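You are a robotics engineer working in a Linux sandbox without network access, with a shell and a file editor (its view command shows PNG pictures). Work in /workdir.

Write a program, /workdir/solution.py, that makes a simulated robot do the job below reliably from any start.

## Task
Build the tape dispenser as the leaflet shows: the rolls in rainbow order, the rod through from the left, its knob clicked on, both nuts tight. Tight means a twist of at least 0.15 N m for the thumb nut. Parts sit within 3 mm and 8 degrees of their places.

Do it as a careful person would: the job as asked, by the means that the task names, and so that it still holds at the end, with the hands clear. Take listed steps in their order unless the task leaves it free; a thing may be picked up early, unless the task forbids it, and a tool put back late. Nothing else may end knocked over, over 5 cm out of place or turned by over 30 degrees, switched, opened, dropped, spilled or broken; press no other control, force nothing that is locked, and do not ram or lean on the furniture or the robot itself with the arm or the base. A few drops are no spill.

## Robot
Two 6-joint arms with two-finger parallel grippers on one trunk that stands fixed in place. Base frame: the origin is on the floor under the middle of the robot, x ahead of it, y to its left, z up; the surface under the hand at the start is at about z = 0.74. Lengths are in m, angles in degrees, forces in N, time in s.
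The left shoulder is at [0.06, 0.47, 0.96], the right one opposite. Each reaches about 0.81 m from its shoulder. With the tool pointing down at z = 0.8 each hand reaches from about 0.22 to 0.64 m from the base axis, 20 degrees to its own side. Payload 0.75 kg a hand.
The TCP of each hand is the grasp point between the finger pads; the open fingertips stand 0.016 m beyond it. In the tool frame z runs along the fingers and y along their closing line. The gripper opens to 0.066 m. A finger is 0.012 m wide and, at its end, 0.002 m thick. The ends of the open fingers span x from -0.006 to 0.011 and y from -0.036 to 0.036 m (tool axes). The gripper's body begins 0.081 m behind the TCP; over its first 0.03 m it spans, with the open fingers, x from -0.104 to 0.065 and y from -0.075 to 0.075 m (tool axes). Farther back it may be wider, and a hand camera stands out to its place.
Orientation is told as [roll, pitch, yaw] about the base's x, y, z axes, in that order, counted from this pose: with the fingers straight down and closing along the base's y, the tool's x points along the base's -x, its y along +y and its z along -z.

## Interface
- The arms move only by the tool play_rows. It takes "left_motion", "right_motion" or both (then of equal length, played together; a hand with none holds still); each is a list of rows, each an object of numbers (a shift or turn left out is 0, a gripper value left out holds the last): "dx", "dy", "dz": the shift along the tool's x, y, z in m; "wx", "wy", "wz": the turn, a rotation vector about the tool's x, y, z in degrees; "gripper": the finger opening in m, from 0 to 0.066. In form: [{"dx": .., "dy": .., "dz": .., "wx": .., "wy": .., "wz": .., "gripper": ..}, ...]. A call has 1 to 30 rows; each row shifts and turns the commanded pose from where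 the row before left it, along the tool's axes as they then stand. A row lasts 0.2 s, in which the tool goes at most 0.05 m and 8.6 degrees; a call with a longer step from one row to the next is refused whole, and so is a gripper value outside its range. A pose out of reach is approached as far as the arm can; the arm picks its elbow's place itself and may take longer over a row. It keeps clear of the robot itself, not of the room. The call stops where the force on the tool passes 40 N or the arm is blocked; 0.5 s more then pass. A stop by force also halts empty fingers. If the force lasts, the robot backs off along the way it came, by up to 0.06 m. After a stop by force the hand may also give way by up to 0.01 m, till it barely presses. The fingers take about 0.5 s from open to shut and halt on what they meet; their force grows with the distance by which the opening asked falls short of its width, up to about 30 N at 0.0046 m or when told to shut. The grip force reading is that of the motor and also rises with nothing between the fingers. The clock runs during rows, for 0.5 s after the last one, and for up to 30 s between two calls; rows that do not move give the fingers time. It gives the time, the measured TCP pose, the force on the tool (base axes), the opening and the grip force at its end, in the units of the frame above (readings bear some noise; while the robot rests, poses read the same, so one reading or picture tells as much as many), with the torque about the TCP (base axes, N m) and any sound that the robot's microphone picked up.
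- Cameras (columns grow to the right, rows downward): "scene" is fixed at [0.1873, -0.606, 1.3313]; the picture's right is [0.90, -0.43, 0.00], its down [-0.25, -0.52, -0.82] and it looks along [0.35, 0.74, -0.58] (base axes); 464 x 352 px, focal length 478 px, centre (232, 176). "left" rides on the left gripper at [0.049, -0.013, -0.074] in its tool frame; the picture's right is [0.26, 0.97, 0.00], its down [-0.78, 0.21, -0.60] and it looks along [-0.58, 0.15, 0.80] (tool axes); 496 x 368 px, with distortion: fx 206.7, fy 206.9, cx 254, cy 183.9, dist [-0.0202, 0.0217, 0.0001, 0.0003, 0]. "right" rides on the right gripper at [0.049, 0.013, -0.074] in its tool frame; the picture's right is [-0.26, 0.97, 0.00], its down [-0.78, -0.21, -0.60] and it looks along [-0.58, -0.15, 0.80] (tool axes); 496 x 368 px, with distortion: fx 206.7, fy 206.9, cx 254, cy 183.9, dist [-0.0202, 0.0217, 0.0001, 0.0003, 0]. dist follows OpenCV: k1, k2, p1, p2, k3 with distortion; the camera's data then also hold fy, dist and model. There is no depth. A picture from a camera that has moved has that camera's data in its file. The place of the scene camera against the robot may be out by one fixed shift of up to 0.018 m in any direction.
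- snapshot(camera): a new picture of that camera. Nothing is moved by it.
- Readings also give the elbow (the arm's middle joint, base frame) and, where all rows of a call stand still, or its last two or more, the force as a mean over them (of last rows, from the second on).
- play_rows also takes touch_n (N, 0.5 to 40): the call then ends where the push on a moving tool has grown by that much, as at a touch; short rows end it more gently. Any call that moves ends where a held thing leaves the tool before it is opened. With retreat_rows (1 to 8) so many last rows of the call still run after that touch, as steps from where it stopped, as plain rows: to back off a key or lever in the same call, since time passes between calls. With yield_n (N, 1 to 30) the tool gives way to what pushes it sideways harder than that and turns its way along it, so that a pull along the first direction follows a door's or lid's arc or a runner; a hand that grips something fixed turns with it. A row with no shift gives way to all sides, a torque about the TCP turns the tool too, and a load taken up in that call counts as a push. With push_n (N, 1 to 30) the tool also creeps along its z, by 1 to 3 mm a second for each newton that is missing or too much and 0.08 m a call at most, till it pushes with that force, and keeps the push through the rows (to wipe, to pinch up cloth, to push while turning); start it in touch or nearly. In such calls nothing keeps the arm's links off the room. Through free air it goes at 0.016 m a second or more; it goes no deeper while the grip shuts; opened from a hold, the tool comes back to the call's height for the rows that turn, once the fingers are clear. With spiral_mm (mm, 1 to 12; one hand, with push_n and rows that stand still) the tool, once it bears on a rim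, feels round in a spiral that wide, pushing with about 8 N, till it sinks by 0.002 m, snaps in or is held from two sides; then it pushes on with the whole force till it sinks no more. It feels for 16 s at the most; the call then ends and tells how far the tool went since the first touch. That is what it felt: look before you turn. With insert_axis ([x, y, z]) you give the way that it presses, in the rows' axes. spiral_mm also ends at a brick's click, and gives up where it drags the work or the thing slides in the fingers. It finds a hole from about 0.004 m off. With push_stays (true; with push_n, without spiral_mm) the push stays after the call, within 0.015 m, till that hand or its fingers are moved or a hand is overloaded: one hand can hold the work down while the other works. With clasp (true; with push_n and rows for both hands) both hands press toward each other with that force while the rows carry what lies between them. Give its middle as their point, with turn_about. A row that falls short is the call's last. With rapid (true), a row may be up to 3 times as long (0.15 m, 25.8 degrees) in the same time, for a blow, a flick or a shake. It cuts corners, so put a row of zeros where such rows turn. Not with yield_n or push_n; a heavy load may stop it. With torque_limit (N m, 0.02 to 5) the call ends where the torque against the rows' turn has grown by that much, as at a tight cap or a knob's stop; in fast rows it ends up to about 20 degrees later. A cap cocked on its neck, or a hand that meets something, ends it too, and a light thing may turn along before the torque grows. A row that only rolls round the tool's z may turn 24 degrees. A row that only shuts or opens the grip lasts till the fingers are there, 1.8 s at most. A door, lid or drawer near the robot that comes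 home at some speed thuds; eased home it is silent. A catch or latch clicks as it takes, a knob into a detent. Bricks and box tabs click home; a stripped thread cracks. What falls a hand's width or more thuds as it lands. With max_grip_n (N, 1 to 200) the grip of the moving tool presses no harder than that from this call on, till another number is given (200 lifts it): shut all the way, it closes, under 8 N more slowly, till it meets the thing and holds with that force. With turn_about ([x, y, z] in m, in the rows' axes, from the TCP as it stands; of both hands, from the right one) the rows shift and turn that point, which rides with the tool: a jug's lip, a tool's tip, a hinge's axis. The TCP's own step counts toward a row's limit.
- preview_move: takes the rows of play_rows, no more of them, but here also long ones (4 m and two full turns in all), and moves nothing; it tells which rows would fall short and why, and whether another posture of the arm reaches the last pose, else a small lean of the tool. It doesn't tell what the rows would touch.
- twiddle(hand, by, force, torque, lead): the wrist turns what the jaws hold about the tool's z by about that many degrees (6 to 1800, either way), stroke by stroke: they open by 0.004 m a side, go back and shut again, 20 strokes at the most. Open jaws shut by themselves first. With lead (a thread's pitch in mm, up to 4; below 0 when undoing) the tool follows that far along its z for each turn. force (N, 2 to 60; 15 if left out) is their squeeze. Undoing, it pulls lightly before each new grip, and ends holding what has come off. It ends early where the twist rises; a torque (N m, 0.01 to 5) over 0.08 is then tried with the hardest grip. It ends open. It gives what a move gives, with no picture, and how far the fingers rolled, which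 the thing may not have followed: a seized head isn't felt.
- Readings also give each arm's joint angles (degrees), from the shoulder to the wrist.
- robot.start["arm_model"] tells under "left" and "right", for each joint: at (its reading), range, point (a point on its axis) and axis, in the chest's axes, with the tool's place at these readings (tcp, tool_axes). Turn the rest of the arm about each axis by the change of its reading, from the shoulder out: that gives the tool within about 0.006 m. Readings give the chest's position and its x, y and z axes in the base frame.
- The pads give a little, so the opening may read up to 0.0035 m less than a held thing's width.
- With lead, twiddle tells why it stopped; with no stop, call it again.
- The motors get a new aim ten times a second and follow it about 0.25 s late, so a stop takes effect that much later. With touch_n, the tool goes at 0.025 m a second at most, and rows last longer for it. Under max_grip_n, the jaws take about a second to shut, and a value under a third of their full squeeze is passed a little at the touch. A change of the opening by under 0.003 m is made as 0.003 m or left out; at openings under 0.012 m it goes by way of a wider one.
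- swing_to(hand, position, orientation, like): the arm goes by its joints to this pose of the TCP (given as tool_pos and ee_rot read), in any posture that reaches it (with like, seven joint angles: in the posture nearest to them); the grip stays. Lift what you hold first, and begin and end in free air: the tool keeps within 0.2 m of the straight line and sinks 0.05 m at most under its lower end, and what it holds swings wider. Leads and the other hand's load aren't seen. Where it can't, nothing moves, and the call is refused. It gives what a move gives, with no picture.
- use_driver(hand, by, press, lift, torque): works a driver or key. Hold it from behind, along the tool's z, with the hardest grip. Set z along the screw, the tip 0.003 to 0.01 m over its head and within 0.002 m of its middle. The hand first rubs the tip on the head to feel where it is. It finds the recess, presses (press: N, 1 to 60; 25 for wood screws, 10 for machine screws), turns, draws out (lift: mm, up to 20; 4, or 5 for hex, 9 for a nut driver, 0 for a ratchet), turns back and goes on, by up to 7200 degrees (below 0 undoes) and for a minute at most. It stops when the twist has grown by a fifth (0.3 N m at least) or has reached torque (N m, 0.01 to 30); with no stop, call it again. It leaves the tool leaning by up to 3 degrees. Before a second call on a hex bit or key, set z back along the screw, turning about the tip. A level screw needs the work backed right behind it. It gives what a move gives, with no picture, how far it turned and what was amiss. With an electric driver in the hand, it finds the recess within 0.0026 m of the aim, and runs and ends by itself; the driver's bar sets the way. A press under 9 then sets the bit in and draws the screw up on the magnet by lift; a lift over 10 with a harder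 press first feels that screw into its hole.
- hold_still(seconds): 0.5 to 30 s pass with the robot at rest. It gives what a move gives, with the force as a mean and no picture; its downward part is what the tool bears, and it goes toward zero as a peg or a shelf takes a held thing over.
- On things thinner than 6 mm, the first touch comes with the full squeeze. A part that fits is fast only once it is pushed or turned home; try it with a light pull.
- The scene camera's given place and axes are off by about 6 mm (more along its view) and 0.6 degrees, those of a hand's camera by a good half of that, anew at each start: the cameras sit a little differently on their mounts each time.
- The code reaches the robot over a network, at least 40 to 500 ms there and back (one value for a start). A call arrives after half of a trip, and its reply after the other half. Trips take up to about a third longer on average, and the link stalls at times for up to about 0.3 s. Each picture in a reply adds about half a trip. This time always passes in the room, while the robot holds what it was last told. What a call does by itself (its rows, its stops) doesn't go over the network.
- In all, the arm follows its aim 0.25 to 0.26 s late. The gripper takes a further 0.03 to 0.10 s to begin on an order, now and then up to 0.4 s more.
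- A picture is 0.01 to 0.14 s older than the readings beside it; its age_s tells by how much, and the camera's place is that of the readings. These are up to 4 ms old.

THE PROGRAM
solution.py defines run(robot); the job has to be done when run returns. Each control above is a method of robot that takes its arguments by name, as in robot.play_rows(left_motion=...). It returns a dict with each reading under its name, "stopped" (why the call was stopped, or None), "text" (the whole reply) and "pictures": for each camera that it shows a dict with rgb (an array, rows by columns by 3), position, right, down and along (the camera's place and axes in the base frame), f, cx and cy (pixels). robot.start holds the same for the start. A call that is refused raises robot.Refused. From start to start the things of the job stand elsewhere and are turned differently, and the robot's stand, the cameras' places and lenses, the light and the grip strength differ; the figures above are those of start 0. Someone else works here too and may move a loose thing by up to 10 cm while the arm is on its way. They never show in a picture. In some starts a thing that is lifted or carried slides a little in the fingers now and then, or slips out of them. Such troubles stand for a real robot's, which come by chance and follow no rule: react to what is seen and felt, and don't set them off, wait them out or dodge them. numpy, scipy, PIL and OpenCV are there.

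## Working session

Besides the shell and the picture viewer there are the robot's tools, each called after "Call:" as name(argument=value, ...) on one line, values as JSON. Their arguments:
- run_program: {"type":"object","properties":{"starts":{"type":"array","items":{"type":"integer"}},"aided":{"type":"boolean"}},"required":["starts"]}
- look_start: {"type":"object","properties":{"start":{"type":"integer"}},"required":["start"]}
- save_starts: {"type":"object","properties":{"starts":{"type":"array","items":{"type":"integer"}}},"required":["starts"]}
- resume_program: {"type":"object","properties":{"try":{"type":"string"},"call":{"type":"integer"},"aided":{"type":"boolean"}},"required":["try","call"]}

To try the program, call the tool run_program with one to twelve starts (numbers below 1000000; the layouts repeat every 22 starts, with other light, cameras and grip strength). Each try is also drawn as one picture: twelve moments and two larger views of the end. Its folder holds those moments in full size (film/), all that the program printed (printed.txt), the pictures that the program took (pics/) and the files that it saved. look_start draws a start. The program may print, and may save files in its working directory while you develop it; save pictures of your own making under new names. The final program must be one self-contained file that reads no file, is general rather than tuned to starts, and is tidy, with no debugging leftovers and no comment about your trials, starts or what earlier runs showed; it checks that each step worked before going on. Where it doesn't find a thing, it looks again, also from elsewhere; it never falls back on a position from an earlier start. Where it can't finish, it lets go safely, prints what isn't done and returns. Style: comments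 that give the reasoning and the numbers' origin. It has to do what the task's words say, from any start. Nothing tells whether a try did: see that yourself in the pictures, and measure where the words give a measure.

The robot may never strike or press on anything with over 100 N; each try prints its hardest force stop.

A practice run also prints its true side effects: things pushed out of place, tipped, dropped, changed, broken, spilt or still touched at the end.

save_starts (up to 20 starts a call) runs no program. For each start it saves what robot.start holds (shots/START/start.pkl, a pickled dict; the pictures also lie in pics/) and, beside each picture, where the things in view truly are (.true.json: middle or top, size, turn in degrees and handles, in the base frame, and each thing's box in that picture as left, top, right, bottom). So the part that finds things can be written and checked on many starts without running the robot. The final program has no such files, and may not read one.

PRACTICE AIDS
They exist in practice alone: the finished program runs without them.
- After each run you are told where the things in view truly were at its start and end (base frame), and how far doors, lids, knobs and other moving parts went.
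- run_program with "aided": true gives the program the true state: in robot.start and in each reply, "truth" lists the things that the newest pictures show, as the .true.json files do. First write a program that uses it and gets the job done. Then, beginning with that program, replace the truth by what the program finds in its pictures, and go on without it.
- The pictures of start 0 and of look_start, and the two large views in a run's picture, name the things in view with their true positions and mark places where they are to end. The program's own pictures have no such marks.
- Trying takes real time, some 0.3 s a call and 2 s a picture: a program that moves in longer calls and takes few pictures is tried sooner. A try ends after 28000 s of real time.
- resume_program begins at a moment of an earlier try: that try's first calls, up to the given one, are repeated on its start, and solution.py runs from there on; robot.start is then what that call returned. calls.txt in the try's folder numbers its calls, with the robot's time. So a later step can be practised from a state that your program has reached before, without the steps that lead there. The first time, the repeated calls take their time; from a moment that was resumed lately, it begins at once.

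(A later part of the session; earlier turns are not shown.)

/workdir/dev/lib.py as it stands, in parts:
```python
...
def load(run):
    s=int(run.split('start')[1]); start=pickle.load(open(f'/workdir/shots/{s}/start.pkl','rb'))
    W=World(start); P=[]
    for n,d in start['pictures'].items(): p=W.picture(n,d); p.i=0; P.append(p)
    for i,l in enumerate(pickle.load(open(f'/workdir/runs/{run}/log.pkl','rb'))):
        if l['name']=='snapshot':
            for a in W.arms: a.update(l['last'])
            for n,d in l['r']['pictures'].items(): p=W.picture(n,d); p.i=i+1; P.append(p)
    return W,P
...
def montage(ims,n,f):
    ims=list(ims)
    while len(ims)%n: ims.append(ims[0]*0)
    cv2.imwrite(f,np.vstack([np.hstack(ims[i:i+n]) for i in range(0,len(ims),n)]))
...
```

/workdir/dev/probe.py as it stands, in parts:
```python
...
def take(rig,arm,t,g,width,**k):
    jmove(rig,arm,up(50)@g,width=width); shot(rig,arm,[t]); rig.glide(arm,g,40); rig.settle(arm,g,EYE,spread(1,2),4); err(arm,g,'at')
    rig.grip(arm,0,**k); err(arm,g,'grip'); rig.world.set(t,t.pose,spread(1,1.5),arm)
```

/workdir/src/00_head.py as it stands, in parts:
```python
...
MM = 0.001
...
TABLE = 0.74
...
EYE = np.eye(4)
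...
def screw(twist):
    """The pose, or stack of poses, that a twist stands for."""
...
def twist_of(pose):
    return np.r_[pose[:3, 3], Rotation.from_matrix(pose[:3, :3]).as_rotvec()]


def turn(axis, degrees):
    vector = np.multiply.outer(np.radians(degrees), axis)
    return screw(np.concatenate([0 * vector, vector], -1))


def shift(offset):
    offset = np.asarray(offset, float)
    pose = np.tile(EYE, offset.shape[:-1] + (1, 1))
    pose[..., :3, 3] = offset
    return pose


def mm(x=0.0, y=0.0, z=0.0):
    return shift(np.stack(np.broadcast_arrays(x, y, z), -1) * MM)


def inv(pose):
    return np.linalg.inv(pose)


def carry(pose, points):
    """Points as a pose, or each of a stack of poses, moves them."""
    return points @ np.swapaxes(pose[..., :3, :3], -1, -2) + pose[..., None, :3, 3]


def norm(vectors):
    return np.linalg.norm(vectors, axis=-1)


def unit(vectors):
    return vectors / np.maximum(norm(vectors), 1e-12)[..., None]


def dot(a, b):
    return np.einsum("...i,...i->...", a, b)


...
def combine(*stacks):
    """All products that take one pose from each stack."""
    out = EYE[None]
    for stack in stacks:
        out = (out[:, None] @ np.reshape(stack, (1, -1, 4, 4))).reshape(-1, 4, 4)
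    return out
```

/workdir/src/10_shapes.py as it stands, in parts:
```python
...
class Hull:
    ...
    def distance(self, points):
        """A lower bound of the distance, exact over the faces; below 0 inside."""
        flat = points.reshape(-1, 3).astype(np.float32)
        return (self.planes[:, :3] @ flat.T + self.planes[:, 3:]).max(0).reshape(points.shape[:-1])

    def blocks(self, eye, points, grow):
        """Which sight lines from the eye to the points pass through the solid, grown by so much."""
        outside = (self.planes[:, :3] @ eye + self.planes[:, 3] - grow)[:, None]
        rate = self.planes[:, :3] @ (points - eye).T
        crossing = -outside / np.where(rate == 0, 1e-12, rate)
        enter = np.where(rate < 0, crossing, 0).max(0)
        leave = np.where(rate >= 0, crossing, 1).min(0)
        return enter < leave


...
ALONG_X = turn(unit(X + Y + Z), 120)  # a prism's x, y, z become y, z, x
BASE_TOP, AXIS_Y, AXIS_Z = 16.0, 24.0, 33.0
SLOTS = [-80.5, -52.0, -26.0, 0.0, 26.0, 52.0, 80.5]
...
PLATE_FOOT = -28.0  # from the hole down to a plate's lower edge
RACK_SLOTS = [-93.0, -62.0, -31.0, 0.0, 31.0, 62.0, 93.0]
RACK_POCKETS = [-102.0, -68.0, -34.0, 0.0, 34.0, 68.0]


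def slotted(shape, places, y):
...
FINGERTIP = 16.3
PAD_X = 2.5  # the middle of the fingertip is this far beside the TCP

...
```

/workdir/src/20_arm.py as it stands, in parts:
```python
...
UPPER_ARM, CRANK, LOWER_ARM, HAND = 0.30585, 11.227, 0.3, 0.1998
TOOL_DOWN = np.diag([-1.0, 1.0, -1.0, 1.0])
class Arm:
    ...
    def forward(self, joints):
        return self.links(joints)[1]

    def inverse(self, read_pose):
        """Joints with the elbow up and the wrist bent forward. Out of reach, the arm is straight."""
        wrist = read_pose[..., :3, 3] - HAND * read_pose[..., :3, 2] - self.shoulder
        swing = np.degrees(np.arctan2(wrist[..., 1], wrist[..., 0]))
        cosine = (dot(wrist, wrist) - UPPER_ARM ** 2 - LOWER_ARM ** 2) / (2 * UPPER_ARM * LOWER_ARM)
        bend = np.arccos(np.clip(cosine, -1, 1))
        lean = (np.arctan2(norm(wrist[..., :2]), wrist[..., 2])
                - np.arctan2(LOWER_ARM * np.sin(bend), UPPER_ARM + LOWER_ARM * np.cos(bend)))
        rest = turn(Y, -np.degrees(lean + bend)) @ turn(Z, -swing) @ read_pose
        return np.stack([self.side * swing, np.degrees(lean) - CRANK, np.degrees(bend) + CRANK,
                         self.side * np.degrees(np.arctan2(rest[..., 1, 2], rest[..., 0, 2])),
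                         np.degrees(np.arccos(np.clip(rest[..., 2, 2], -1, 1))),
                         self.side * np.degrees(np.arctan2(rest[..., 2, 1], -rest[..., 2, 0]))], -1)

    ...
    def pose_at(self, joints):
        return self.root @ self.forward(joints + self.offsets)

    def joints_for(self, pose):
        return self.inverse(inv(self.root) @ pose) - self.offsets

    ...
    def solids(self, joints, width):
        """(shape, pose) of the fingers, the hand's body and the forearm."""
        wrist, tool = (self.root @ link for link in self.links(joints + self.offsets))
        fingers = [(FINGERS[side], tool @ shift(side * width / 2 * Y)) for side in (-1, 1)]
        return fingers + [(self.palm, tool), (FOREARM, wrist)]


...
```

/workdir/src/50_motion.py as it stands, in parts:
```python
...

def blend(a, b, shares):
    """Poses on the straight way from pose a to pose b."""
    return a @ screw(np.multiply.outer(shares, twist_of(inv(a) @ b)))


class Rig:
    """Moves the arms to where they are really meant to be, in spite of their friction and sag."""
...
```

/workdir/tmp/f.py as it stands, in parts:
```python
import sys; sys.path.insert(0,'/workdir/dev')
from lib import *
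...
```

```bash
cd /workdir && python3 - <<'E'
s=open('src/00_head.py').read()
s=s.replace('''    vector = np.multiply.outer(np.radians(degrees), axis)
    return screw(np.concatenate([0 * vector, vector], -1))
''','''    x, y, z = axis
    cross = np.array([(0, -z, y, 0), (z, 0, -x, 0), (-y, x, 0, 0), (0, 0, 0, 0)])
    angle = np.radians(np.asarray(degrees, float))[..., None, None]
    return EYE + np.sin(angle) * cross + (1 - np.cos(angle)) * (cross @ cross)
''')
s+='''

def blend(a, b, shares):
    """Poses on the straight way from pose a to pose b."""
    return a @ screw(np.multiply.outer(shares, twist_of(inv(a) @ b)))
'''
open('src/00_head.py','w').write(s)
s=open('src/20_arm.py').read()
i=s.index("    def inverse"); j=s.index("    def sag")
s=s[:i]+'''    def reach(self, wrists):
        """The first three joints for read places of the wrist, elbow up. Out of reach, the arm is straight."""
        wrists = wrists - self.shoulder
        cosine = (dot(wrists, wrists) - UPPER_ARM ** 2 - LOWER_ARM ** 2) / (2 * UPPER_ARM * LOWER_ARM)
        bend = np.arccos(np.clip(cosine, -1, 1))
        lean = (np.arctan2(norm(wrists[..., :2]), wrists[..., 2])
                - np.arctan2(LOWER_ARM * np.sin(bend), UPPER_ARM + LOWER_ARM * np.cos(bend)))
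        swing = np.arctan2(wrists[..., 1], wrists[..., 0])
        return self.side * np.degrees(swing), np.degrees(lean) - CRANK, np.degrees(bend) + CRANK

    def inverse(self, read_pose):
        """Joints for a read pose of the tool, with the wrist bent forward."""
        waist, shoulder, elbow = self.reach(read_pose[..., :3, 3] - HAND * read_pose[..., :3, 2])
        rest = turn(Y, -shoulder - elbow) @ turn(Z, -self.side * waist) @ read_pose
        return np.stack([waist, shoulder, elbow,
                         self.side * np.degrees(np.arctan2(rest[..., 1, 2], rest[..., 0, 2])),
                         np.degrees(np.arccos(np.clip(rest[..., 2, 2], -1, 1))),
                         self.side * np.degrees(np.arctan2(rest[..., 2, 1], -rest[..., 2, 0]))], -1)

'''+s[j:]
open('src/20_arm.py','w').write(s)
s=open('src/10_shapes.py').read()
s=s.replace('''    def blocks(self''','''    def gap(self, other, between):
        """Distance to another solid in each of a stack of poses, counted from this one; below 0 if they overlap."""
        return np.minimum(self.distance(carry(between, other.points)).min(1),
                          other.distance(carry(inv(between), self.points)).min(1))

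    def parted(self, other, between):
        """A quick lower bound of the gap: how far the other's corners all lie beyond one face."""
        return (carry(between, other.corners) @ self.planes[:, :3].T + self.planes[:, 3]).min(1).max(1)

    def blocks(self''')
s=s.replace("BASE_TOP, AXIS_Y, AXIS_Z = 16.0, 24.0, 33.0","BASE_TOP, AXIS_Y, AXIS_Z, ROLL_Z = 16.0, 24.0, 33.0, 31.0")
s=s.replace('''RACK_POCKETS = [-102.0, -68.0, -34.0, 0.0, 34.0, 68.0]
''','''RACK_POCKETS = [-102.0, -68.0, -34.0, 0.0, 34.0, 68.0]
RAINBOW = ["red", "orange", "yellow", "green", "blue", "violet"]
''')
open('src/10_shapes.py','w').write(s)
E
cat > src/15_kinds.py <<'E'
# ---------------------------------------------------------------------------- how things lie and are held

FLIPS = turn(Z, (0, 180))
SPINS = np.arange(0, 360, 10)
PINCH = FLIPS @ TOOL_DOWN @ mm(-PAD_X, 0, -FINGERTIP)  # from above, fingertips at the origin, closing along y
ON_END = turn(Y, (90, -90))

# Turns that leave a thing as it was.
SYMMETRY = {"base": EYE, "roll": combine(FLIPS, turn(X, SPINS)), "divider": FLIPS, "end plate": FLIPS,
            "rod": turn(X, SPINS), "knob": turn(X, SPINS), "bar": combine(FLIPS, turn(X, (0, 180))), "nut": turn(Z, SPINS)}

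# The ways in which a thing can rest on a level surface through the origin.
RESTS = {"base": [EYE], "plate rack": [EYE], "roll rack": [EYE], "rest": [EYE],
         "roll": [mm(z=7.5) @ ON_END[0], mm(z=21)],
         "divider": [mm(z=2) @ ON_END[0], mm(z=-PLATE_FOOT), mm(z=25) @ turn(X, 90)],
         "end plate": [mm(z=4.5) @ ON_END[0], mm(z=-PLATE_FOOT), mm(z=25) @ turn(X, 90)],
         "rod": [mm(z=8.8) @ turn(Y, 1.6)],
         "knob": [*(mm(z=10) @ ON_END), mm(z=11)],
         "bar": [mm(z=6), mm(z=9) @ turn(X, 90)],
         "nut": [mm(z=7.5), mm(z=12.3) @ ON_END[0], mm(z=7.5) @ turn(X, 180)]}


class Grasps:
    """Ways to hold one kind of thing: tool poses in its axes, its width there, and a cost for the less sure ones."""

    def __init__(self):
        self.poses, self.widths, self.costs = np.zeros((0, 4, 4)), np.zeros(0), np.zeros(0)

    def add(self, frame, leans, beyond, width, cost=0.0):
        """Close along a frame's y, leaning about it, with the fingertips some mm beyond its origin."""
        poses = combine(frame, turn(Y, leans), mm(z=-beyond), PINCH)
        self.poses = np.r_[self.poses, poses]
        self.widths = np.r_[self.widths, np.full(len(poses), width * MM)]
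        self.costs = np.r_[self.costs, np.full(len(poses), cost)]
        return self


FACES = turn(Z, 90)
LEANS = np.arange(-50, 51, 10)
# A leaning fingertip meets a round side 2 mm past its widest, so it must reach at least that far.
GRASPS = {
    "base": Grasps().add(mm((-13, 13), AXIS_Y - 4, BASE_TOP) @ FACES, (-20, 0, 20), 4.5, 35),
    "roll": Grasps().add(mm(z=11) @ FACES, 0, 0, 15).add(EYE, (0, 20, 35, 45, 55, 70, 90), 3.5, 42, 0.3),
    "divider": Grasps().add(mm(z=17) @ FACES, LEANS, 0, 4).add(EYE, (-90, -50, -40, 40, 50, 90), 0, 50, 4),
    "end plate": Grasps().add(mm(z=20) @ FACES, LEANS, 0, 9).add(EYE, (-90, -50, -40, 40, 50, 90), 1, 50, 4),
    "rod": Grasps().add(mm(-92), LEANS, 4, 22).add(mm((-65, -15, 30)), LEANS, 4, 12, 0.3),
    "knob": Grasps().add(mm(2), np.arange(-90, 91, 15), 3.5, 22),
    "bar": Grasps().add(combine(EYE, turn(X, (0, 180))), LEANS, 2.5, 18),
    "nut": Grasps().add(mm(z=2.5), np.arange(0, 181, 15), 3, 24),
}
E
cat > src/40_plan.py <<'E'
# ---------------------------------------------------------------------------- planning

# The joints' ranges, less a margin. A straighter elbow reads its own friction as a force stop,
# and near a straight wrist the two rolling joints would have to race.
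LOWEST = np.array([-60, -70, 36, -150, 10, -168])
HIGHEST = np.array([120, 67.5, 165, 150, 121, 168])
STEEPEST = 58.0  # the hand's body meets the table if the tool leans farther
UNABLE = 1000.0  # the cost of what cannot be done
DETOUR = 5.0     # the cost of putting a thing down on the way to take it anew


def gaps(solids, obstacles, enough):
    """Least distance, up to enough, from each of a stack of placings of some solids to the obstacles."""
    least = np.full(len(solids[0][1]), enough)
    others = [(hull, inv(pose), carry(pose, hull.centre[None])[0]) for shape, pose in obstacles for hull in shape.hulls]
    for shape, poses in solids:
        for hull in shape.hulls:
            centres = carry(poses, hull.centre[None])
            apart = norm(centres - np.reshape([each[2] for each in others], (-1, 3))) - [each[0].radius for each in others]
            for k in np.flatnonzero(apart.min(0) < hull.radius + enough):
                other, back, _ = others[k]
                near = np.flatnonzero((apart[:, k] < hull.radius + least) & (least > 0))
                near = near[other.parted(hull, back @ poses[near]) < least[near]]
                near = near[hull.parted(other, inv(back @ poses[near])) < least[near]]
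                if len(near):
                    least[near] = np.minimum(least[near], other.gap(hull, back @ poses[near]))
    return least


def tilt_of(tools):
    return np.degrees(np.arccos(np.clip(-tools[..., 2, 2], -1, 1)))


def stretch_cost(shoulder, elbow):
    return np.where((elbow < LOWEST[2]) | (shoulder > HIGHEST[1]), UNABLE, (np.maximum(72 - elbow, 0) / 20) ** 2)


def posture_cost(joints):
    wrist = (np.maximum(30 - joints[..., 4], 0) / 15) ** 2 + (joints[..., 3] / 110) ** 2 + (joints[..., 5] / 250) ** 2
    outside = ((joints < LOWEST) | (joints > HIGHEST)).any(-1)
    return stretch_cost(joints[..., 1], joints[..., 2]) + wrist + UNABLE * outside


def holds(kind, pose):
    """All tool poses from above that hold a thing lying so, with the number of each one's grasp and a cost for leaning."""
    tools = combine(pose, SYMMETRY[kind], GRASPS[kind].poses)
    # Jaws that do not close level press the thing on its support, and the lower finger soon meets that.
    skew = np.abs(tools[:, 2, 1])
    rows = np.flatnonzero((tilt_of(tools) < STEEPEST) & (skew < 0.6))
    return tools[rows], rows % len(GRASPS[kind].poses), (tilt_of(tools[rows]) / 55) ** 2 + (skew[rows] / 0.45) ** 2


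def least_by(numbers, costs, count):
    """The least cost (last axis) for each number below count."""
    return np.stack([costs[..., numbers == k].min(-1, initial=UNABLE) for k in range(count)], -1)


class Seat:
    """A place for a thing: on a carrier (the base or a rack), or on the table if that is None."""

    def __init__(self, carrier, local):
        self.carrier, self.local = carrier, local

    @property
    def pose(self):
        return self.carrier.pose @ self.local if self.carrier else self.local


class Planner:
    """Chooses grasps, ways and places to look from. It moves nothing."""

    def __init__(self, world):
        self.world = world
        self.arms = world.arms

    def other(self, arm):
        return self.arms[arm is self.arms[0]]

    def standing(self, but=()):
        """Solids of the things that no hand holds, but for some and what rides on them."""
        return [(thing.shape, thing.pose) for thing in self.world.things
                if not {thing, thing.parent} & {*but, *self.arms}]

    def room(self, arm, joints, width, but=(), rival=(), loaded=False):
        """The room around a hand for each row of joints, in mm as they count for a finger, up to 10.

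        The hand's body swings farther and is known less well, so it needs more. The robot itself
        keeps its arms apart, so the rival's solids need the most.
        """
        solids, obstacles = arm.solids(joints, width), self.standing(but)
        fine = solids[:2] + [(thing.shape, solids[2][1] @ thing.local)
                             for thing in self.world.things if loaded and thing.parent is arm]
        rooms = [gaps(fine, obstacles, 10 * MM), gaps(solids[2:], obstacles, 25 * MM) / 2.5]
        if rival:
            rooms.append((gaps(fine + solids[2:], rival, 45 * MM) - 15 * MM) / 3)
        for group, floor, share in ((fine, TABLE - 6 * MM, 1), (solids[2:], TABLE, 0.4)):
            points = np.hstack([carry(poses, hull.points[::3]) for shape, poses in group for hull in shape.hulls])
            rooms.append((points[..., 2].min(1) - floor) * share)
            # The clutter's heights are upper bounds, so reaching into them is costly but not ruled out.
            above = (points[..., 2] - self.world.clutter.height(points)).min(1)
            rooms.append(np.interp(above, (-0.04, 0, 0.012), (1.2 * MM, 4 * MM, 10 * MM)))
        return np.min(rooms, 0) / MM

    def price(self, arm, tools, widths, costs=0.0, **around):
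        """The cost of putting the tool in each pose with its fingers so wide."""
        joints = arm.joints_for(tools)
        costs = costs + posture_cost(joints)
        able = np.flatnonzero(costs < UNABLE)
        if len(able):
            room = self.room(arm, joints[able], np.broadcast_to(widths, costs.shape)[able], **around)
            costs[able] += np.where(room < 0.3, UNABLE, (np.maximum(6 - room, 0) / 2.2) ** 2)
        return costs

    def handling(self, arm, thing, pose, play, wanted=None, **around):
        """For each grasp: the cost of the best tool pose on a thing lying so, and that pose. play is the opening to spare."""
        grasps = GRASPS[thing.kind]
        tools, numbers, costs = holds(thing.kind, pose)
        if wanted is not None:
            costs[~wanted[numbers]] = UNABLE
        costs = self.price(arm, tools, grasps.widths[numbers] + play, costs, but=[thing], **around)
        best = [np.argmin(np.where(numbers == k, costs, np.inf)) for k in range(len(grasps.poses))] if len(tools) else []
        return least_by(numbers, costs, len(grasps.poses)), tools[best]

    def rough(self, arm, kind, local, carriers):
        """The same from reach alone, for a thing that rides on each of a stack of level carriers."""
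        tools, numbers, costs = holds(kind, local)
        wrists = carry(inv(arm.root) @ carriers, tools[:, :3, 3] - HAND * tools[:, :3, 2])
        return least_by(numbers, costs + stretch_cost(*arm.reach(wrists)[1:]), len(GRASPS[kind].poses))

    def release_pose(self, thing, seat):
        """Plates are let go 4 mm short and slide home, which leaves the fingers room beside the rolls."""
        return mm(z=4 * (thing.kind in ("divider", "end plate") and seat.carrier is not None)) @ seat.pose

    def transfer(self, thing, seat, hands, stopovers=None, **around):
        """The next carry of a thing toward its seat, which only the given hands may fill.

        Returns the whole cost, the arm, the tool's pose on the thing, its width there, and where to put it.
        """
        grasps = GRASPS[thing.kind]
        takes = {arm: self.handling(arm, thing, thing.pose, 9 * MM, **around) for arm in (self.arms if stopovers else hands)}
        puts = {arm: self.handling(arm, thing, self.release_pose(thing, seat), 3 * MM, **around)[0] + grasps.costs
                for arm in hands}

        def cheapest(onward, place):
            cost, k, arm = min((((takes[arm][0] + onward[arm]).min(), (takes[arm][0] + onward[arm]).argmin(), arm)
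                                for arm in onward), key=lambda option: option[0])
            return cost, arm, takes[arm][1][k] if cost < UNABLE else None, grasps.widths[k], place

        best = cheapest(puts, seat)
        floor = min(take[0].min() for take in takes.values()) + min(put.min() for put in puts.values()) + DETOUR
        if not stopovers or best[0] < floor + 1:
            return best
        places = stopovers()
        guesses = []
        for place in places:
            there = {arm: self.rough(arm, thing.kind, place.pose, EYE) for arm in self.arms}
            guesses.append(min((takes[arm][0] + grasps.costs + there[arm]).min() for arm in takes)
                           + min((there[arm] + puts[arm]).min() for arm in puts) + DETOUR)
        for k in np.argsort(guesses)[:12]:
            if guesses[k] < min(best[0] - 1, UNABLE):
                pose = places[k].pose
                later = min((self.handling(arm, thing, pose, 9 * MM, puts[arm] < UNABLE)[0] + puts[arm]).min() for arm in puts)
                first = {arm: self.handling(arm, thing, pose, 3 * MM, takes[arm][0] < UNABLE)[0] + grasps.costs
                         + later + DETOUR for arm in takes}
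                best = min(best, cheapest(first, places[k]), key=lambda option: option[0])
        return best

    def free_spots(self, thing, rests, yaws, spacing, margin):
        """Poses for a thing on the bare mat, with a margin to everything else."""
        x, y = np.mgrid[0.26:0.62:spacing, -0.38:0.34:spacing].reshape(2, -1)
        poses = combine(shift(np.c_[x, y, 0 * x + TABLE]), turn(Z, yaws), rests)
        outline = np.vstack([hull.points[::4] for hull in thing.shape.hulls[:2]])
        poses = poses[self.world.clutter.distance(carry(poses, outline)).min(1) > margin]
        return poses[gaps([(thing.shape, poses)], self.standing([thing]), margin) >= margin] if len(poses) else poses

    def route(self, arm, goal, width):
        """Joints along a way to the goal that keeps clear of everything, as low as it can be; or None."""
        rival = self.other(arm).solids(self.other(arm).joints, self.other(arm).width)
        ends = np.array([arm.joints, arm.joints_for(goal)])
        for height in (0, 0.09, 0.13, 0.18, 0.24, 0.32):
            over = np.array([arm.pose, goal])
            over[:, 2, 3] = np.maximum(over[:, 2, 3], TABLE + height)
            turning = np.clip(arm.joints_for(over), np.minimum(LOWEST, ends), np.maximum(HIGHEST, ends))
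            stops = [ends[0], *turning, ends[1]]
            path = np.vstack([np.linspace(a, b, int(np.abs((b - a) / (1, 1, 1, 3, 3, 5)).max()) + 2)
                              for a, b in zip(stops, stops[1:])])
            room = self.room(arm, path, width, rival=rival, loaded=True)
            places = arm.pose_at(path)[:, :3, 3]
            # Near a tight start or goal the way may be as tight as they are.
            need = np.min([room[end] - 1 + norm(places - places[end]) / MM / 8 for end in (0, -1)], 0)
            if (room >= np.minimum(need, 9.5)).all():
                return path
        return None

    def viewpoints(self, arm, targets, rival, distance=0.15, unlike=()):
        """Tool poses, best first, from which a hand's camera sees the target points.

        They keep clear of the rival's solids, and differ in direction from the given sight lines.
        """
        centre = targets.mean(0)
        ahead = np.degrees(np.arctan2(*(centre - arm.shoulder)[1::-1]))
        tools = combine(shift(centre), turn(Z, ahead + np.array([-35, 0, 35])), turn(Y, (0, -25, -50)), TOOL_DOWN,
                        turn(Z, np.arange(0, 360, 30)))
        # This sight line passes just beyond the open fingertips, where they hide nothing.
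        sight = arm.mount[:3, :3] @ unit(Z - 0.25 * Y)
        reaches = distance * np.array([1, 1.3, 1.8])
        tools = combine(tools, shift(-arm.mount[:3, 3] - np.outer(reaches, sight)))
        joints, eyes = arm.joints_for(tools), (tools @ arm.mount)[:, :3, 3]
        costs = 3 * np.log(norm(eyes - centre) / distance) + np.abs(joints - arm.joints).sum(1) / 400
        for line in unlike:
            costs += 3 * np.maximum(unit(centre - eyes) @ line, 0) ** 4
        near = [thing for thing in self.world.things if norm(thing.pose[:3, 3] - centre) < 12 * MM]
        for target in targets:
            hidden = np.zeros(len(tools), bool)
            for shape, pose in [*rival, *self.standing(near)]:
                for hull in shape.hulls:
                    hidden |= hull.blocks(carry(inv(pose), target[None])[0], carry(inv(pose), eyes), -1 * MM)
            costs += hidden * 6 / len(targets)
        first = np.argsort(costs + posture_cost(joints))[:120]
        costs = self.price(arm, tools[first], WIDE, costs[first], rival=rival)
        order = np.argsort(costs)
        return tools[first[order[costs[order] < 12]]]
E
python3 - <<'E'
s=open('/workdir/src/20_arm.py').read()
s=s.replace("tool @ shift(side * width / 2 * Y))","tool @ mm(y=side * width / 2 / MM))")
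open('/workdir/src/20_arm.py','w').write(s)
s=open('/workdir/src/10_shapes.py').read()
s=s.replace("PAD_X = 2.5","WIDE = 0.066\nPAD_X = 2.5")
open('/workdir/src/10_shapes.py','w').write(s)
E
python3 - <<'E'
import sys; sys.path.insert(0,'/workdir/dev')
from lib import *
ims=[]
for s in (1,2,3,5,7,9,12,14,16,17,19,20):
    st=pickle.load(open(f'/workdir/shots/{s}/start.pkl','rb')); im=st['pictures']['scene']['rgb'][:,:,::-1].copy(); cv2.putText(im,str(s),(5,20),0,.7,(0,255,255),2); ims.append(cv2.resize(im,(400,303),interpolation=cv2.INTER_AREA))
montage(ims,4,'/workdir/tmp/a.png')
E
```

```text
Traceback (most recent call last):
  File "<stdin>", line 2, in <module>
  File "/workdir/dev/lib.py", line 6, in <module>
    for _f in sorted(glob.glob('/workdir/src/*.py')): exec(compile(open(_f).read(),_f,'exec'))
                                                      ~~~~^^^^^^^^^^^^^^^^^^^^^^^^^^^^^^^^^^^^
  File "/workdir/src/15_kinds.py", line 5, in <module>
    PINCH = FLIPS @ TOOL_DOWN @ mm(-PAD_X, 0, -FINGERTIP)  # from above, fingertips at the origin, closing along y
                    ^^^^^^^^^
NameError: name 'TOOL_DOWN' is not defined
```

```bash
cd /workdir && ls && wc -l src/*.py dev/*.py && cat src/00_head.py src/10_shapes.py src/15_kinds.py
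```

```text
dev
m
o
pics
runs
shots
solution.py
src
start0
tmp
truth.py
zoom.py
  111 src/00_head.py
  222 src/10_shapes.py
   50 src/15_kinds.py
   92 src/20_arm.py
  329 src/30_vision.py
  222 src/40_plan.py
  107 src/50_motion.py
   30 dev/armfit.py
   38 dev/armfit2.py
   67 dev/basefit.py
   43 dev/bot.py
   39 dev/kin.py
   61 dev/lib.py
   46 dev/probe.py
   16 dev/rec.py
   30 dev/shapefit.py
   26 dev/vis0.py
 1529 total
"""Build the paper tape dispenser of the leaflet.

Lengths are in m and angles in degrees, except inside 6-vectors ("twists": a shift, then a
rotation vector in radians). Shapes are drawn in mm. Poses are 4x4 matrices, often stacked.
"""
import itertools

import cv2
import numpy as np
from scipy.linalg import block_diag
from scipy.optimize import least_squares
from scipy.spatial import ConvexHull
from scipy.spatial.transform import Rotation

cv2.setNumThreads(1)

MM = 0.001
DEG = np.pi / 180
TABLE = 0.74
X, Y, Z = np.eye(3)
EYE = np.eye(4)


class Trouble(Exception):
    """A step did not work out; the message says what was seen or felt."""


# ---------------------------------------------------------------------------- poses

def screw(twist):
    """The pose, or stack of poses, that a twist stands for."""
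    twist = np.asarray(twist, float)
    pose = np.tile(EYE, twist.shape[:-1] + (1, 1))
    turned = Rotation.from_rotvec(twist[..., 3:].reshape(-1, 3)).as_matrix()
    pose[..., :3, :3] = turned.reshape(twist.shape[:-1] + (3, 3))
    pose[..., :3, 3] = twist[..., :3]
    return pose


def twist_of(pose):
    return np.r_[pose[:3, 3], Rotation.from_matrix(pose[:3, :3]).as_rotvec()]


def turn(axis, degrees):
    x, y, z = axis
    cross = np.array([(0, -z, y, 0), (z, 0, -x, 0), (-y, x, 0, 0), (0, 0, 0, 0)])
    angle = np.radians(np.asarray(degrees, float))[..., None, None]
    return EYE + np.sin(angle) * cross + (1 - np.cos(angle)) * (cross @ cross)


def shift(offset):
    offset = np.asarray(offset, float)
    pose = np.tile(EYE, offset.shape[:-1] + (1, 1))
    pose[..., :3, 3] = offset
    return pose


def mm(x=0.0, y=0.0, z=0.0):
    return shift(np.stack(np.broadcast_arrays(x, y, z), -1) * MM)


def inv(pose):
    return np.linalg.inv(pose)


def carry(pose, points):
    """Points as a pose, or each of a stack of poses, moves them."""
    return points @ np.swapaxes(pose[..., :3, :3], -1, -2) + pose[..., None, :3, 3]


def norm(vectors):
    return np.linalg.norm(vectors, axis=-1)


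def unit(vectors):
    return vectors / np.maximum(norm(vectors), 1e-12)[..., None]


def dot(a, b):
    return np.einsum("...i,...i->...", a, b)


def angle_between(a, b):
    """The angle of the turn that leads from pose a to pose b."""
    trace = np.einsum("...ij,...ij->...", a[..., :3, :3], b[..., :3, :3])
    return np.degrees(np.arccos(np.clip((trace - 1) / 2, -1, 1)))


def adjoint(pose):
    """Maps a small twist in a pose's own axes to the same motion in the outer frame."""
    out = block_diag(pose[:3, :3], pose[:3, :3])
    out[:3, 3:] = np.cross(pose[:3, 3], pose[:3, :3].T).T
    return out


def spread(millimetres, degrees):
    """Standard deviations of a twist; each argument is one number or three."""
    return np.r_[np.ones(3) * millimetres * MM, np.ones(3) * degrees * DEG]


def combine(*stacks):
    """All products that take one pose from each stack."""
    out = EYE[None]
    for stack in stacks:
        out = (out[:, None] @ np.reshape(stack, (1, -1, 4, 4))).reshape(-1, 4, 4)
    return out


def blend(a, b, shares):
    """Poses on the straight way from pose a to pose b."""
    return a @ screw(np.multiply.outer(shares, twist_of(inv(a) @ b)))
# ---------------------------------------------------------------------------- shapes

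class Hull:
    """A convex solid, as planes (for distances and sight lines) and as points on its edges."""

    def __init__(self, corners, spacing=5.0):
        corners = np.asarray(corners, float) * MM
        hull = ConvexHull(corners)
        self.planes = np.unique(hull.equations.round(6), axis=0).astype(np.float32)
        self.corners = corners[hull.vertices]
        self.centre = (corners.min(0) + corners.max(0)) / 2
        self.radius = norm(corners - self.centre).max()
        points = [self.corners]
        for face, neighbours in enumerate(hull.neighbors):
            for k, other in enumerate(neighbours):
                if other > face and hull.equations[face, :3] @ hull.equations[other, :3] < 0.999:
                    a, b = corners[np.delete(hull.simplices[face], k)]
                    points.append(np.linspace(a, b, int(norm(b - a) / (spacing * MM)) + 2)[1:-1])
        self.points = np.vstack(points).astype(np.float32)

    def distance(self, points):
        """A lower bound of the distance, exact over the faces; below 0 inside."""
        flat = points.reshape(-1, 3).astype(np.float32)
        return (self.planes[:, :3] @ flat.T + self.planes[:, 3:]).max(0).reshape(points.shape[:-1])

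    def gap(self, other, between):
        """Distance to another solid in each of a stack of poses, counted from this one; below 0 if they overlap."""
        return np.minimum(self.distance(carry(between, other.points)).min(1),
                          other.distance(carry(inv(between), self.points)).min(1))

    def parted(self, other, between):
        """A quick lower bound of the gap: how far the other's corners all lie beyond one face."""
        return (carry(between, other.corners) @ self.planes[:, :3].T + self.planes[:, 3]).min(1).max(1)

    def blocks(self, eye, points, grow):
        """Which sight lines from the eye to the points pass through the solid, grown by so much."""
        outside = (self.planes[:, :3] @ eye + self.planes[:, 3] - grow)[:, None]
        rate = self.planes[:, :3] @ (points - eye).T
        crossing = -outside / np.where(rate == 0, 1e-12, rate)
        enter = np.where(rate < 0, crossing, 0).max(0)
        leave = np.where(rate >= 0, crossing, 1).min(0)
        return enter < leave


def block(xs, ys, zs):
    return list(itertools.product(xs, ys, zs))


def rectangle(x, y, width, depth):
    return np.array([(-1, -1), (1, -1), (1, 1), (-1, 1)]) * (width / 2, depth / 2) + (x, y)


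def arc(x, y, radius, angles):
    return np.c_[x + radius * np.cos(np.radians(angles)), y + radius * np.sin(np.radians(angles))]


def circle(radius, x=0.0, y=0.0, sides=20):
    """A polygon whose sides touch the circle, as edges are sampled in the middle of a side."""
    return arc(x, y, radius / np.cos(np.pi / sides), (np.arange(sides) + 0.5) * 360 / sides)


class Shape:
    """Convex solids, and samples of the edges that a camera sees on them.

    An edge sample is a row of: place (3), tangent (3), the normals of the two faces that meet
    there (3 + 3), the radius if it is the outline of a round side (else 0), and 1 if it is the rim
    of a recess, which is darker than the face around it.
    """

    def __init__(self, step=5.0):
        self.hulls = []
        self.edges = np.zeros((0, 14))
        self.step = step

    def line(self, a, b, first, second, frame, radius=0.0, dark=0):
        a, b = np.asarray(a, float), np.asarray(b, float)
        count = max(1, round(norm(b - a) / self.step))
        places = carry(frame, (a + np.outer((np.arange(count) + 0.5) / count, b - a)) * MM)
        rest = np.r_[(np.array([unit(b - a), first, second]) @ frame[:3, :3].T).ravel(), radius * MM, dark]
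        self.edges = np.vstack([self.edges, np.c_[places, np.tile(rest, (count, 1))]])

    def solid(self, corners, frame=EYE, spacing=5.0):
        self.hulls.append(Hull(carry(frame, np.array(corners, float) * MM) / MM, spacing))
        return self

    def rim(self, outline, z, up, frame=EYE, inner=False, dark=0):
        """The edge around a face at height z that looks up (+1) or down (-1), or around a hole in it."""
        for a, b in zip(outline, np.roll(outline, -1, 0)):
            side = up * Z if inner else unit(np.cross(np.r_[b - a, 0], Z))
            self.line(np.r_[a, z], np.r_[b, z], up * Z, side, frame, dark=dark)
        return self

    def prism(self, outline, low, high, frame=EYE):
        self.rim(outline, low, -1, frame).rim(outline, high, 1, frame)
        sides = unit(np.cross(np.c_[np.roll(outline, -1, 0) - outline, np.zeros(len(outline))], Z))
        for corner, before, after in zip(outline, np.roll(sides, 1, 0), sides):
            if before @ after < 0.5:
                self.line(np.r_[corner, low], np.r_[corner, high], before, after, frame)
        return self.solid([(*corner, z) for corner in outline for z in (low, high)], frame)

    def cylinder(self, radius, low, high, frame=EYE, bore=0.0):
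        for z, up in ((low, -1), (high, 1)):
            self.rim(circle(radius, sides=int(np.clip(radius * 1.5, 8, 24))), z, up, frame)
            if bore:
                self.rim(circle(bore, sides=int(np.clip(bore * 1.5, 8, 24))), z, up, frame, inner=True)
            self.line(low * Z, high * Z, 0 * Z, 0 * Z, frame, radius=up * radius)
        return self.solid([(*corner, z) for corner in circle(radius * 0.99, sides=12) for z in (low, high)], frame)

    def facing(self, eye, rows=slice(None)):
        """Places and tangents of the edge samples, and which of them face an eye (or each of a stack)."""
        edges = self.edges[rows]
        tangent, radius = edges[:, 3:6], edges[:, 12:13]
        sight = eye[..., None, :] - edges[:, :3]
        seen = np.maximum(dot(sight, edges[:, 6:9]), dot(sight, edges[:, 9:12])) > 0.1 * norm(sight)
        places = edges[:, :3] + 0 * sight
        rounded = radius[:, 0] != 0
        if rounded.any():
            across = np.cross(tangent[rounded], sight[..., rounded, :])
            lean = np.clip(radius[rounded] / norm(across)[..., None], -1, 1)
            across = unit(across)
            places[..., rounded, :] += radius[rounded] * (
                np.sqrt(1 - lean ** 2) * across + lean * np.cross(across, tangent[rounded]))
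        return places, tangent, seen | rounded


# The kit, measured in pictures. The base's x runs from the leaflet's left to its right and its
# studs are at the front (-y). Plates, rolls, rod and knob all have the rod's axis as their own x.
ALONG_X = turn(unit(X + Y + Z), 120)  # a prism's x, y, z become y, z, x
BASE_TOP, AXIS_Y, AXIS_Z, ROLL_Z = 16.0, 24.0, 33.0, 31.0
SLOTS = [-80.5, -52.0, -26.0, 0.0, 26.0, 52.0, 80.5]
POCKETS = [-65.0, -39.0, -13.0, 13.0, 39.0, 65.0]
STUDS, STUD_Y, COLLAR_TOP, STUD_TOP = [-70.0, 70.0], -42.0, 28.0, 54.0
PLATE_FOOT = -28.0  # from the hole down to a plate's lower edge
RACK_SLOTS = [-93.0, -62.0, -31.0, 0.0, 31.0, 62.0, 93.0]
RACK_POCKETS = [-102.0, -68.0, -34.0, 0.0, 34.0, 68.0]
RAINBOW = ["red", "orange", "yellow", "green", "blue", "violet"]


def slotted(shape, places, y):
    for k, x in enumerate(places):
        shape.rim(rectangle(x, y, 9.7 if k in (0, 6) else 4.7, 50.8), BASE_TOP, 1, inner=True, dark=1)
    return shape


def base_shape():
    shape = slotted(Shape(6).prism(rectangle(0, 0, 190, 120), 0, BASE_TOP), SLOTS, AXIS_Y)
    for x in POCKETS:
        shape.rim(rectangle(x, AXIS_Y, 16.9, 28.1), BASE_TOP, 1, inner=True, dark=1)
    for x in STUDS:
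        shape.cylinder(7, BASE_TOP, COLLAR_TOP, mm(x, STUD_Y)).cylinder(2.8, COLLAR_TOP, STUD_TOP, mm(x, STUD_Y))
    return shape


def plate_shape(thickness, height, rounding):
    top = PLATE_FOOT + height - rounding
    outline = np.vstack([[(-25, PLATE_FOOT), (25, PLATE_FOOT)],
                         arc(25 - rounding, top, rounding, np.linspace(0, 90, 6)),
                         arc(rounding - 25, top, rounding, np.linspace(90, 180, 6))])
    shape = Shape(4).prism(outline, -thickness / 2, thickness / 2, ALONG_X)
    for side in (-1, 1):
        shape.rim(circle(6.9, sides=12), side * thickness / 2, side, ALONG_X, inner=True)
    return shape


def roll_rack_shape():
    shape = Shape(6).prism(rectangle(0, 0, 240, 50), 0, 14)
    for x in RACK_POCKETS:
        shape.rim(rectangle(x, 0, 18, 28), 14, 1, inner=True, dark=1)
    return shape


def rest_shape():
    shape = Shape(6).prism(rectangle(0, 0, 200, 75), 0, 4)
    for x in (-45, 55):
        shape.prism(rectangle(x, 0, 10, 75), 4, 16).solid(block((x - 5, x + 5), (14, 34.5), (16, 21)))
    return shape


def bar_shape():
    shape = Shape(5).prism(rectangle(0, 0, 170, 18), -6, 6)
    for x, side in itertools.product(STUDS, (-1, 1)):
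        shape.rim(circle(3.5, x, sides=8), 6 * side, side, inner=True)
    return shape


SHAPES = {
    "base": base_shape(),
    "plate rack": slotted(Shape(6).prism(rectangle(0, 0, 220, 66), 0, BASE_TOP), RACK_SLOTS, 0),
    "roll rack": roll_rack_shape(),
    "rest": rest_shape(),
    "roll": Shape(4).cylinder(20.8, -7.5, 7.5, ALONG_X, bore=16.3),
    "divider": plate_shape(4, 54, 15),
    "end plate": plate_shape(9, 62, 15),
    "rod": Shape(5).cylinder(10.6, -100.6, -81.2, ALONG_X).cylinder(6, -81.2, 98, ALONG_X),
    "knob": Shape(3).cylinder(10.8, -9.7, 9.7, ALONG_X),
    "bar": bar_shape(),
    "nut": Shape(3).cylinder(12.1, -2.3, 7.5, bore=2.6).cylinder(7.5, -7.5, -2.3),
}

# The hand in its tool frame, from the robot's description and its own pictures. A finger is drawn
# from its inner tip outward; its inner face leans away by 5 degrees, so flat things are held at the tip.
FINGERTIP = 16.3
WIDE = 0.066
PAD_X = 2.5  # the middle of the fingertip is this far beside the TCP


def finger_shape(side):
    return (Shape()
            .solid(np.array(block((-2.5, 7.5), (0, 2), [FINGERTIP]) + block((-17, 19), (5.5, 21), [-38])) * (1, side, 1), spacing=3)
            .solid(np.array(block((-17, 20), (5.5, 27), [-38]) + block((-23, 28), (7, 30), (-47, -81))) * (1, side, 1), spacing=10))


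def palm_shape(side):
    return (Shape()
            .solid(block((-32, 32), (-75, 75), (-81, -112)), spacing=15)  # the fingers' rail
            .solid(block((30, 66), (-5 * side, 31 * side), (-66, -108)), spacing=15)  # the camera
            .solid(block((-106, -30), (-25, 25), (-81, -155)), spacing=15)  # the bracket opposite
            .solid(block((-34, 34), (-34, 34), (-112, -230)), spacing=25))


FINGERS = {side: finger_shape(side) for side in (-1, 1)}
FOREARM = Shape().solid(block((-35, 35), (-45, 45), (-310, 20)), spacing=30)
# ---------------------------------------------------------------------------- how things lie and are held

FLIPS = turn(Z, (0, 180))
SPINS = np.arange(0, 360, 10)
PINCH = FLIPS @ TOOL_DOWN @ mm(-PAD_X, 0, -FINGERTIP)  # from above, fingertips at the origin, closing along y
ON_END = turn(Y, (90, -90))

# Turns that leave a thing as it was.
SYMMETRY = {"base": EYE, "roll": combine(FLIPS, turn(X, SPINS)), "divider": FLIPS, "end plate": FLIPS,
            "rod": turn(X, SPINS), "knob": turn(X, SPINS), "bar": combine(FLIPS, turn(X, (0, 180))), "nut": turn(Z, SPINS)}

# The ways in which a thing can rest on a level surface through the origin.
RESTS = {"base": [EYE], "plate rack": [EYE], "roll rack": [EYE], "rest": [EYE],
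         "roll": [mm(z=7.5) @ ON_END[0], mm(z=21)],
         "divider": [mm(z=2) @ ON_END[0], mm(z=-PLATE_FOOT), mm(z=25) @ turn(X, 90)],
         "end plate": [mm(z=4.5) @ ON_END[0], mm(z=-PLATE_FOOT), mm(z=25) @ turn(X, 90)],
         "rod": [mm(z=8.8) @ turn(Y, 1.6)],
         "knob": [*(mm(z=10) @ ON_END), mm(z=11)],
         "bar": [mm(z=6), mm(z=9) @ turn(X, 90)],
         "nut": [mm(z=7.5), mm(z=12.3) @ ON_END[0], mm(z=7.5) @ turn(X, 180)]}


class Grasps:
    """Ways to hold one kind of thing: tool poses in its axes, its width there, and a cost for the less sure ones."""

    def __init__(self):
        self.poses, self.widths, self.costs = np.zeros((0, 4, 4)), np.zeros(0), np.zeros(0)

    def add(self, frame, leans, beyond, width, cost=0.0):
        """Close along a frame's y, leaning about it, with the fingertips some mm beyond its origin."""
        poses = combine(frame, turn(Y, leans), mm(z=-beyond), PINCH)
        self.poses = np.r_[self.poses, poses]
        self.widths = np.r_[self.widths, np.full(len(poses), width * MM)]
        self.costs = np.r_[self.costs, np.full(len(poses), cost)]
        return self


FACES = turn(Z, 90)
LEANS = np.arange(-50, 51, 10)
# A leaning fingertip meets a round side 2 mm past its widest, so it must reach at least that far.
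GRASPS = {
    "base": Grasps().add(mm((-13, 13), AXIS_Y - 4, BASE_TOP) @ FACES, (-20, 0, 20), 4.5, 35),
    "roll": Grasps().add(mm(z=11) @ FACES, 0, 0, 15).add(EYE, (0, 20, 35, 45, 55, 70, 90), 3.5, 42, 0.3),
    "divider": Grasps().add(mm(z=17) @ FACES, LEANS, 0, 4).add(EYE, (-90, -50, -40, 40, 50, 90), 0, 50, 4),
    "end plate": Grasps().add(mm(z=20) @ FACES, LEANS, 0, 9).add(EYE, (-90, -50, -40, 40, 50, 90), 1, 50, 4),
    "rod": Grasps().add(mm(-92), LEANS, 4, 22).add(mm((-65, -15, 30)), LEANS, 4, 12, 0.3),
    "knob": Grasps().add(mm(2), np.arange(-90, 91, 15), 3.5, 22),
    "bar": Grasps().add(combine(EYE, turn(X, (0, 180))), LEANS, 2.5, 18),
    "nut": Grasps().add(mm(z=2.5), np.arange(0, 181, 15), 3, 24),
}
```

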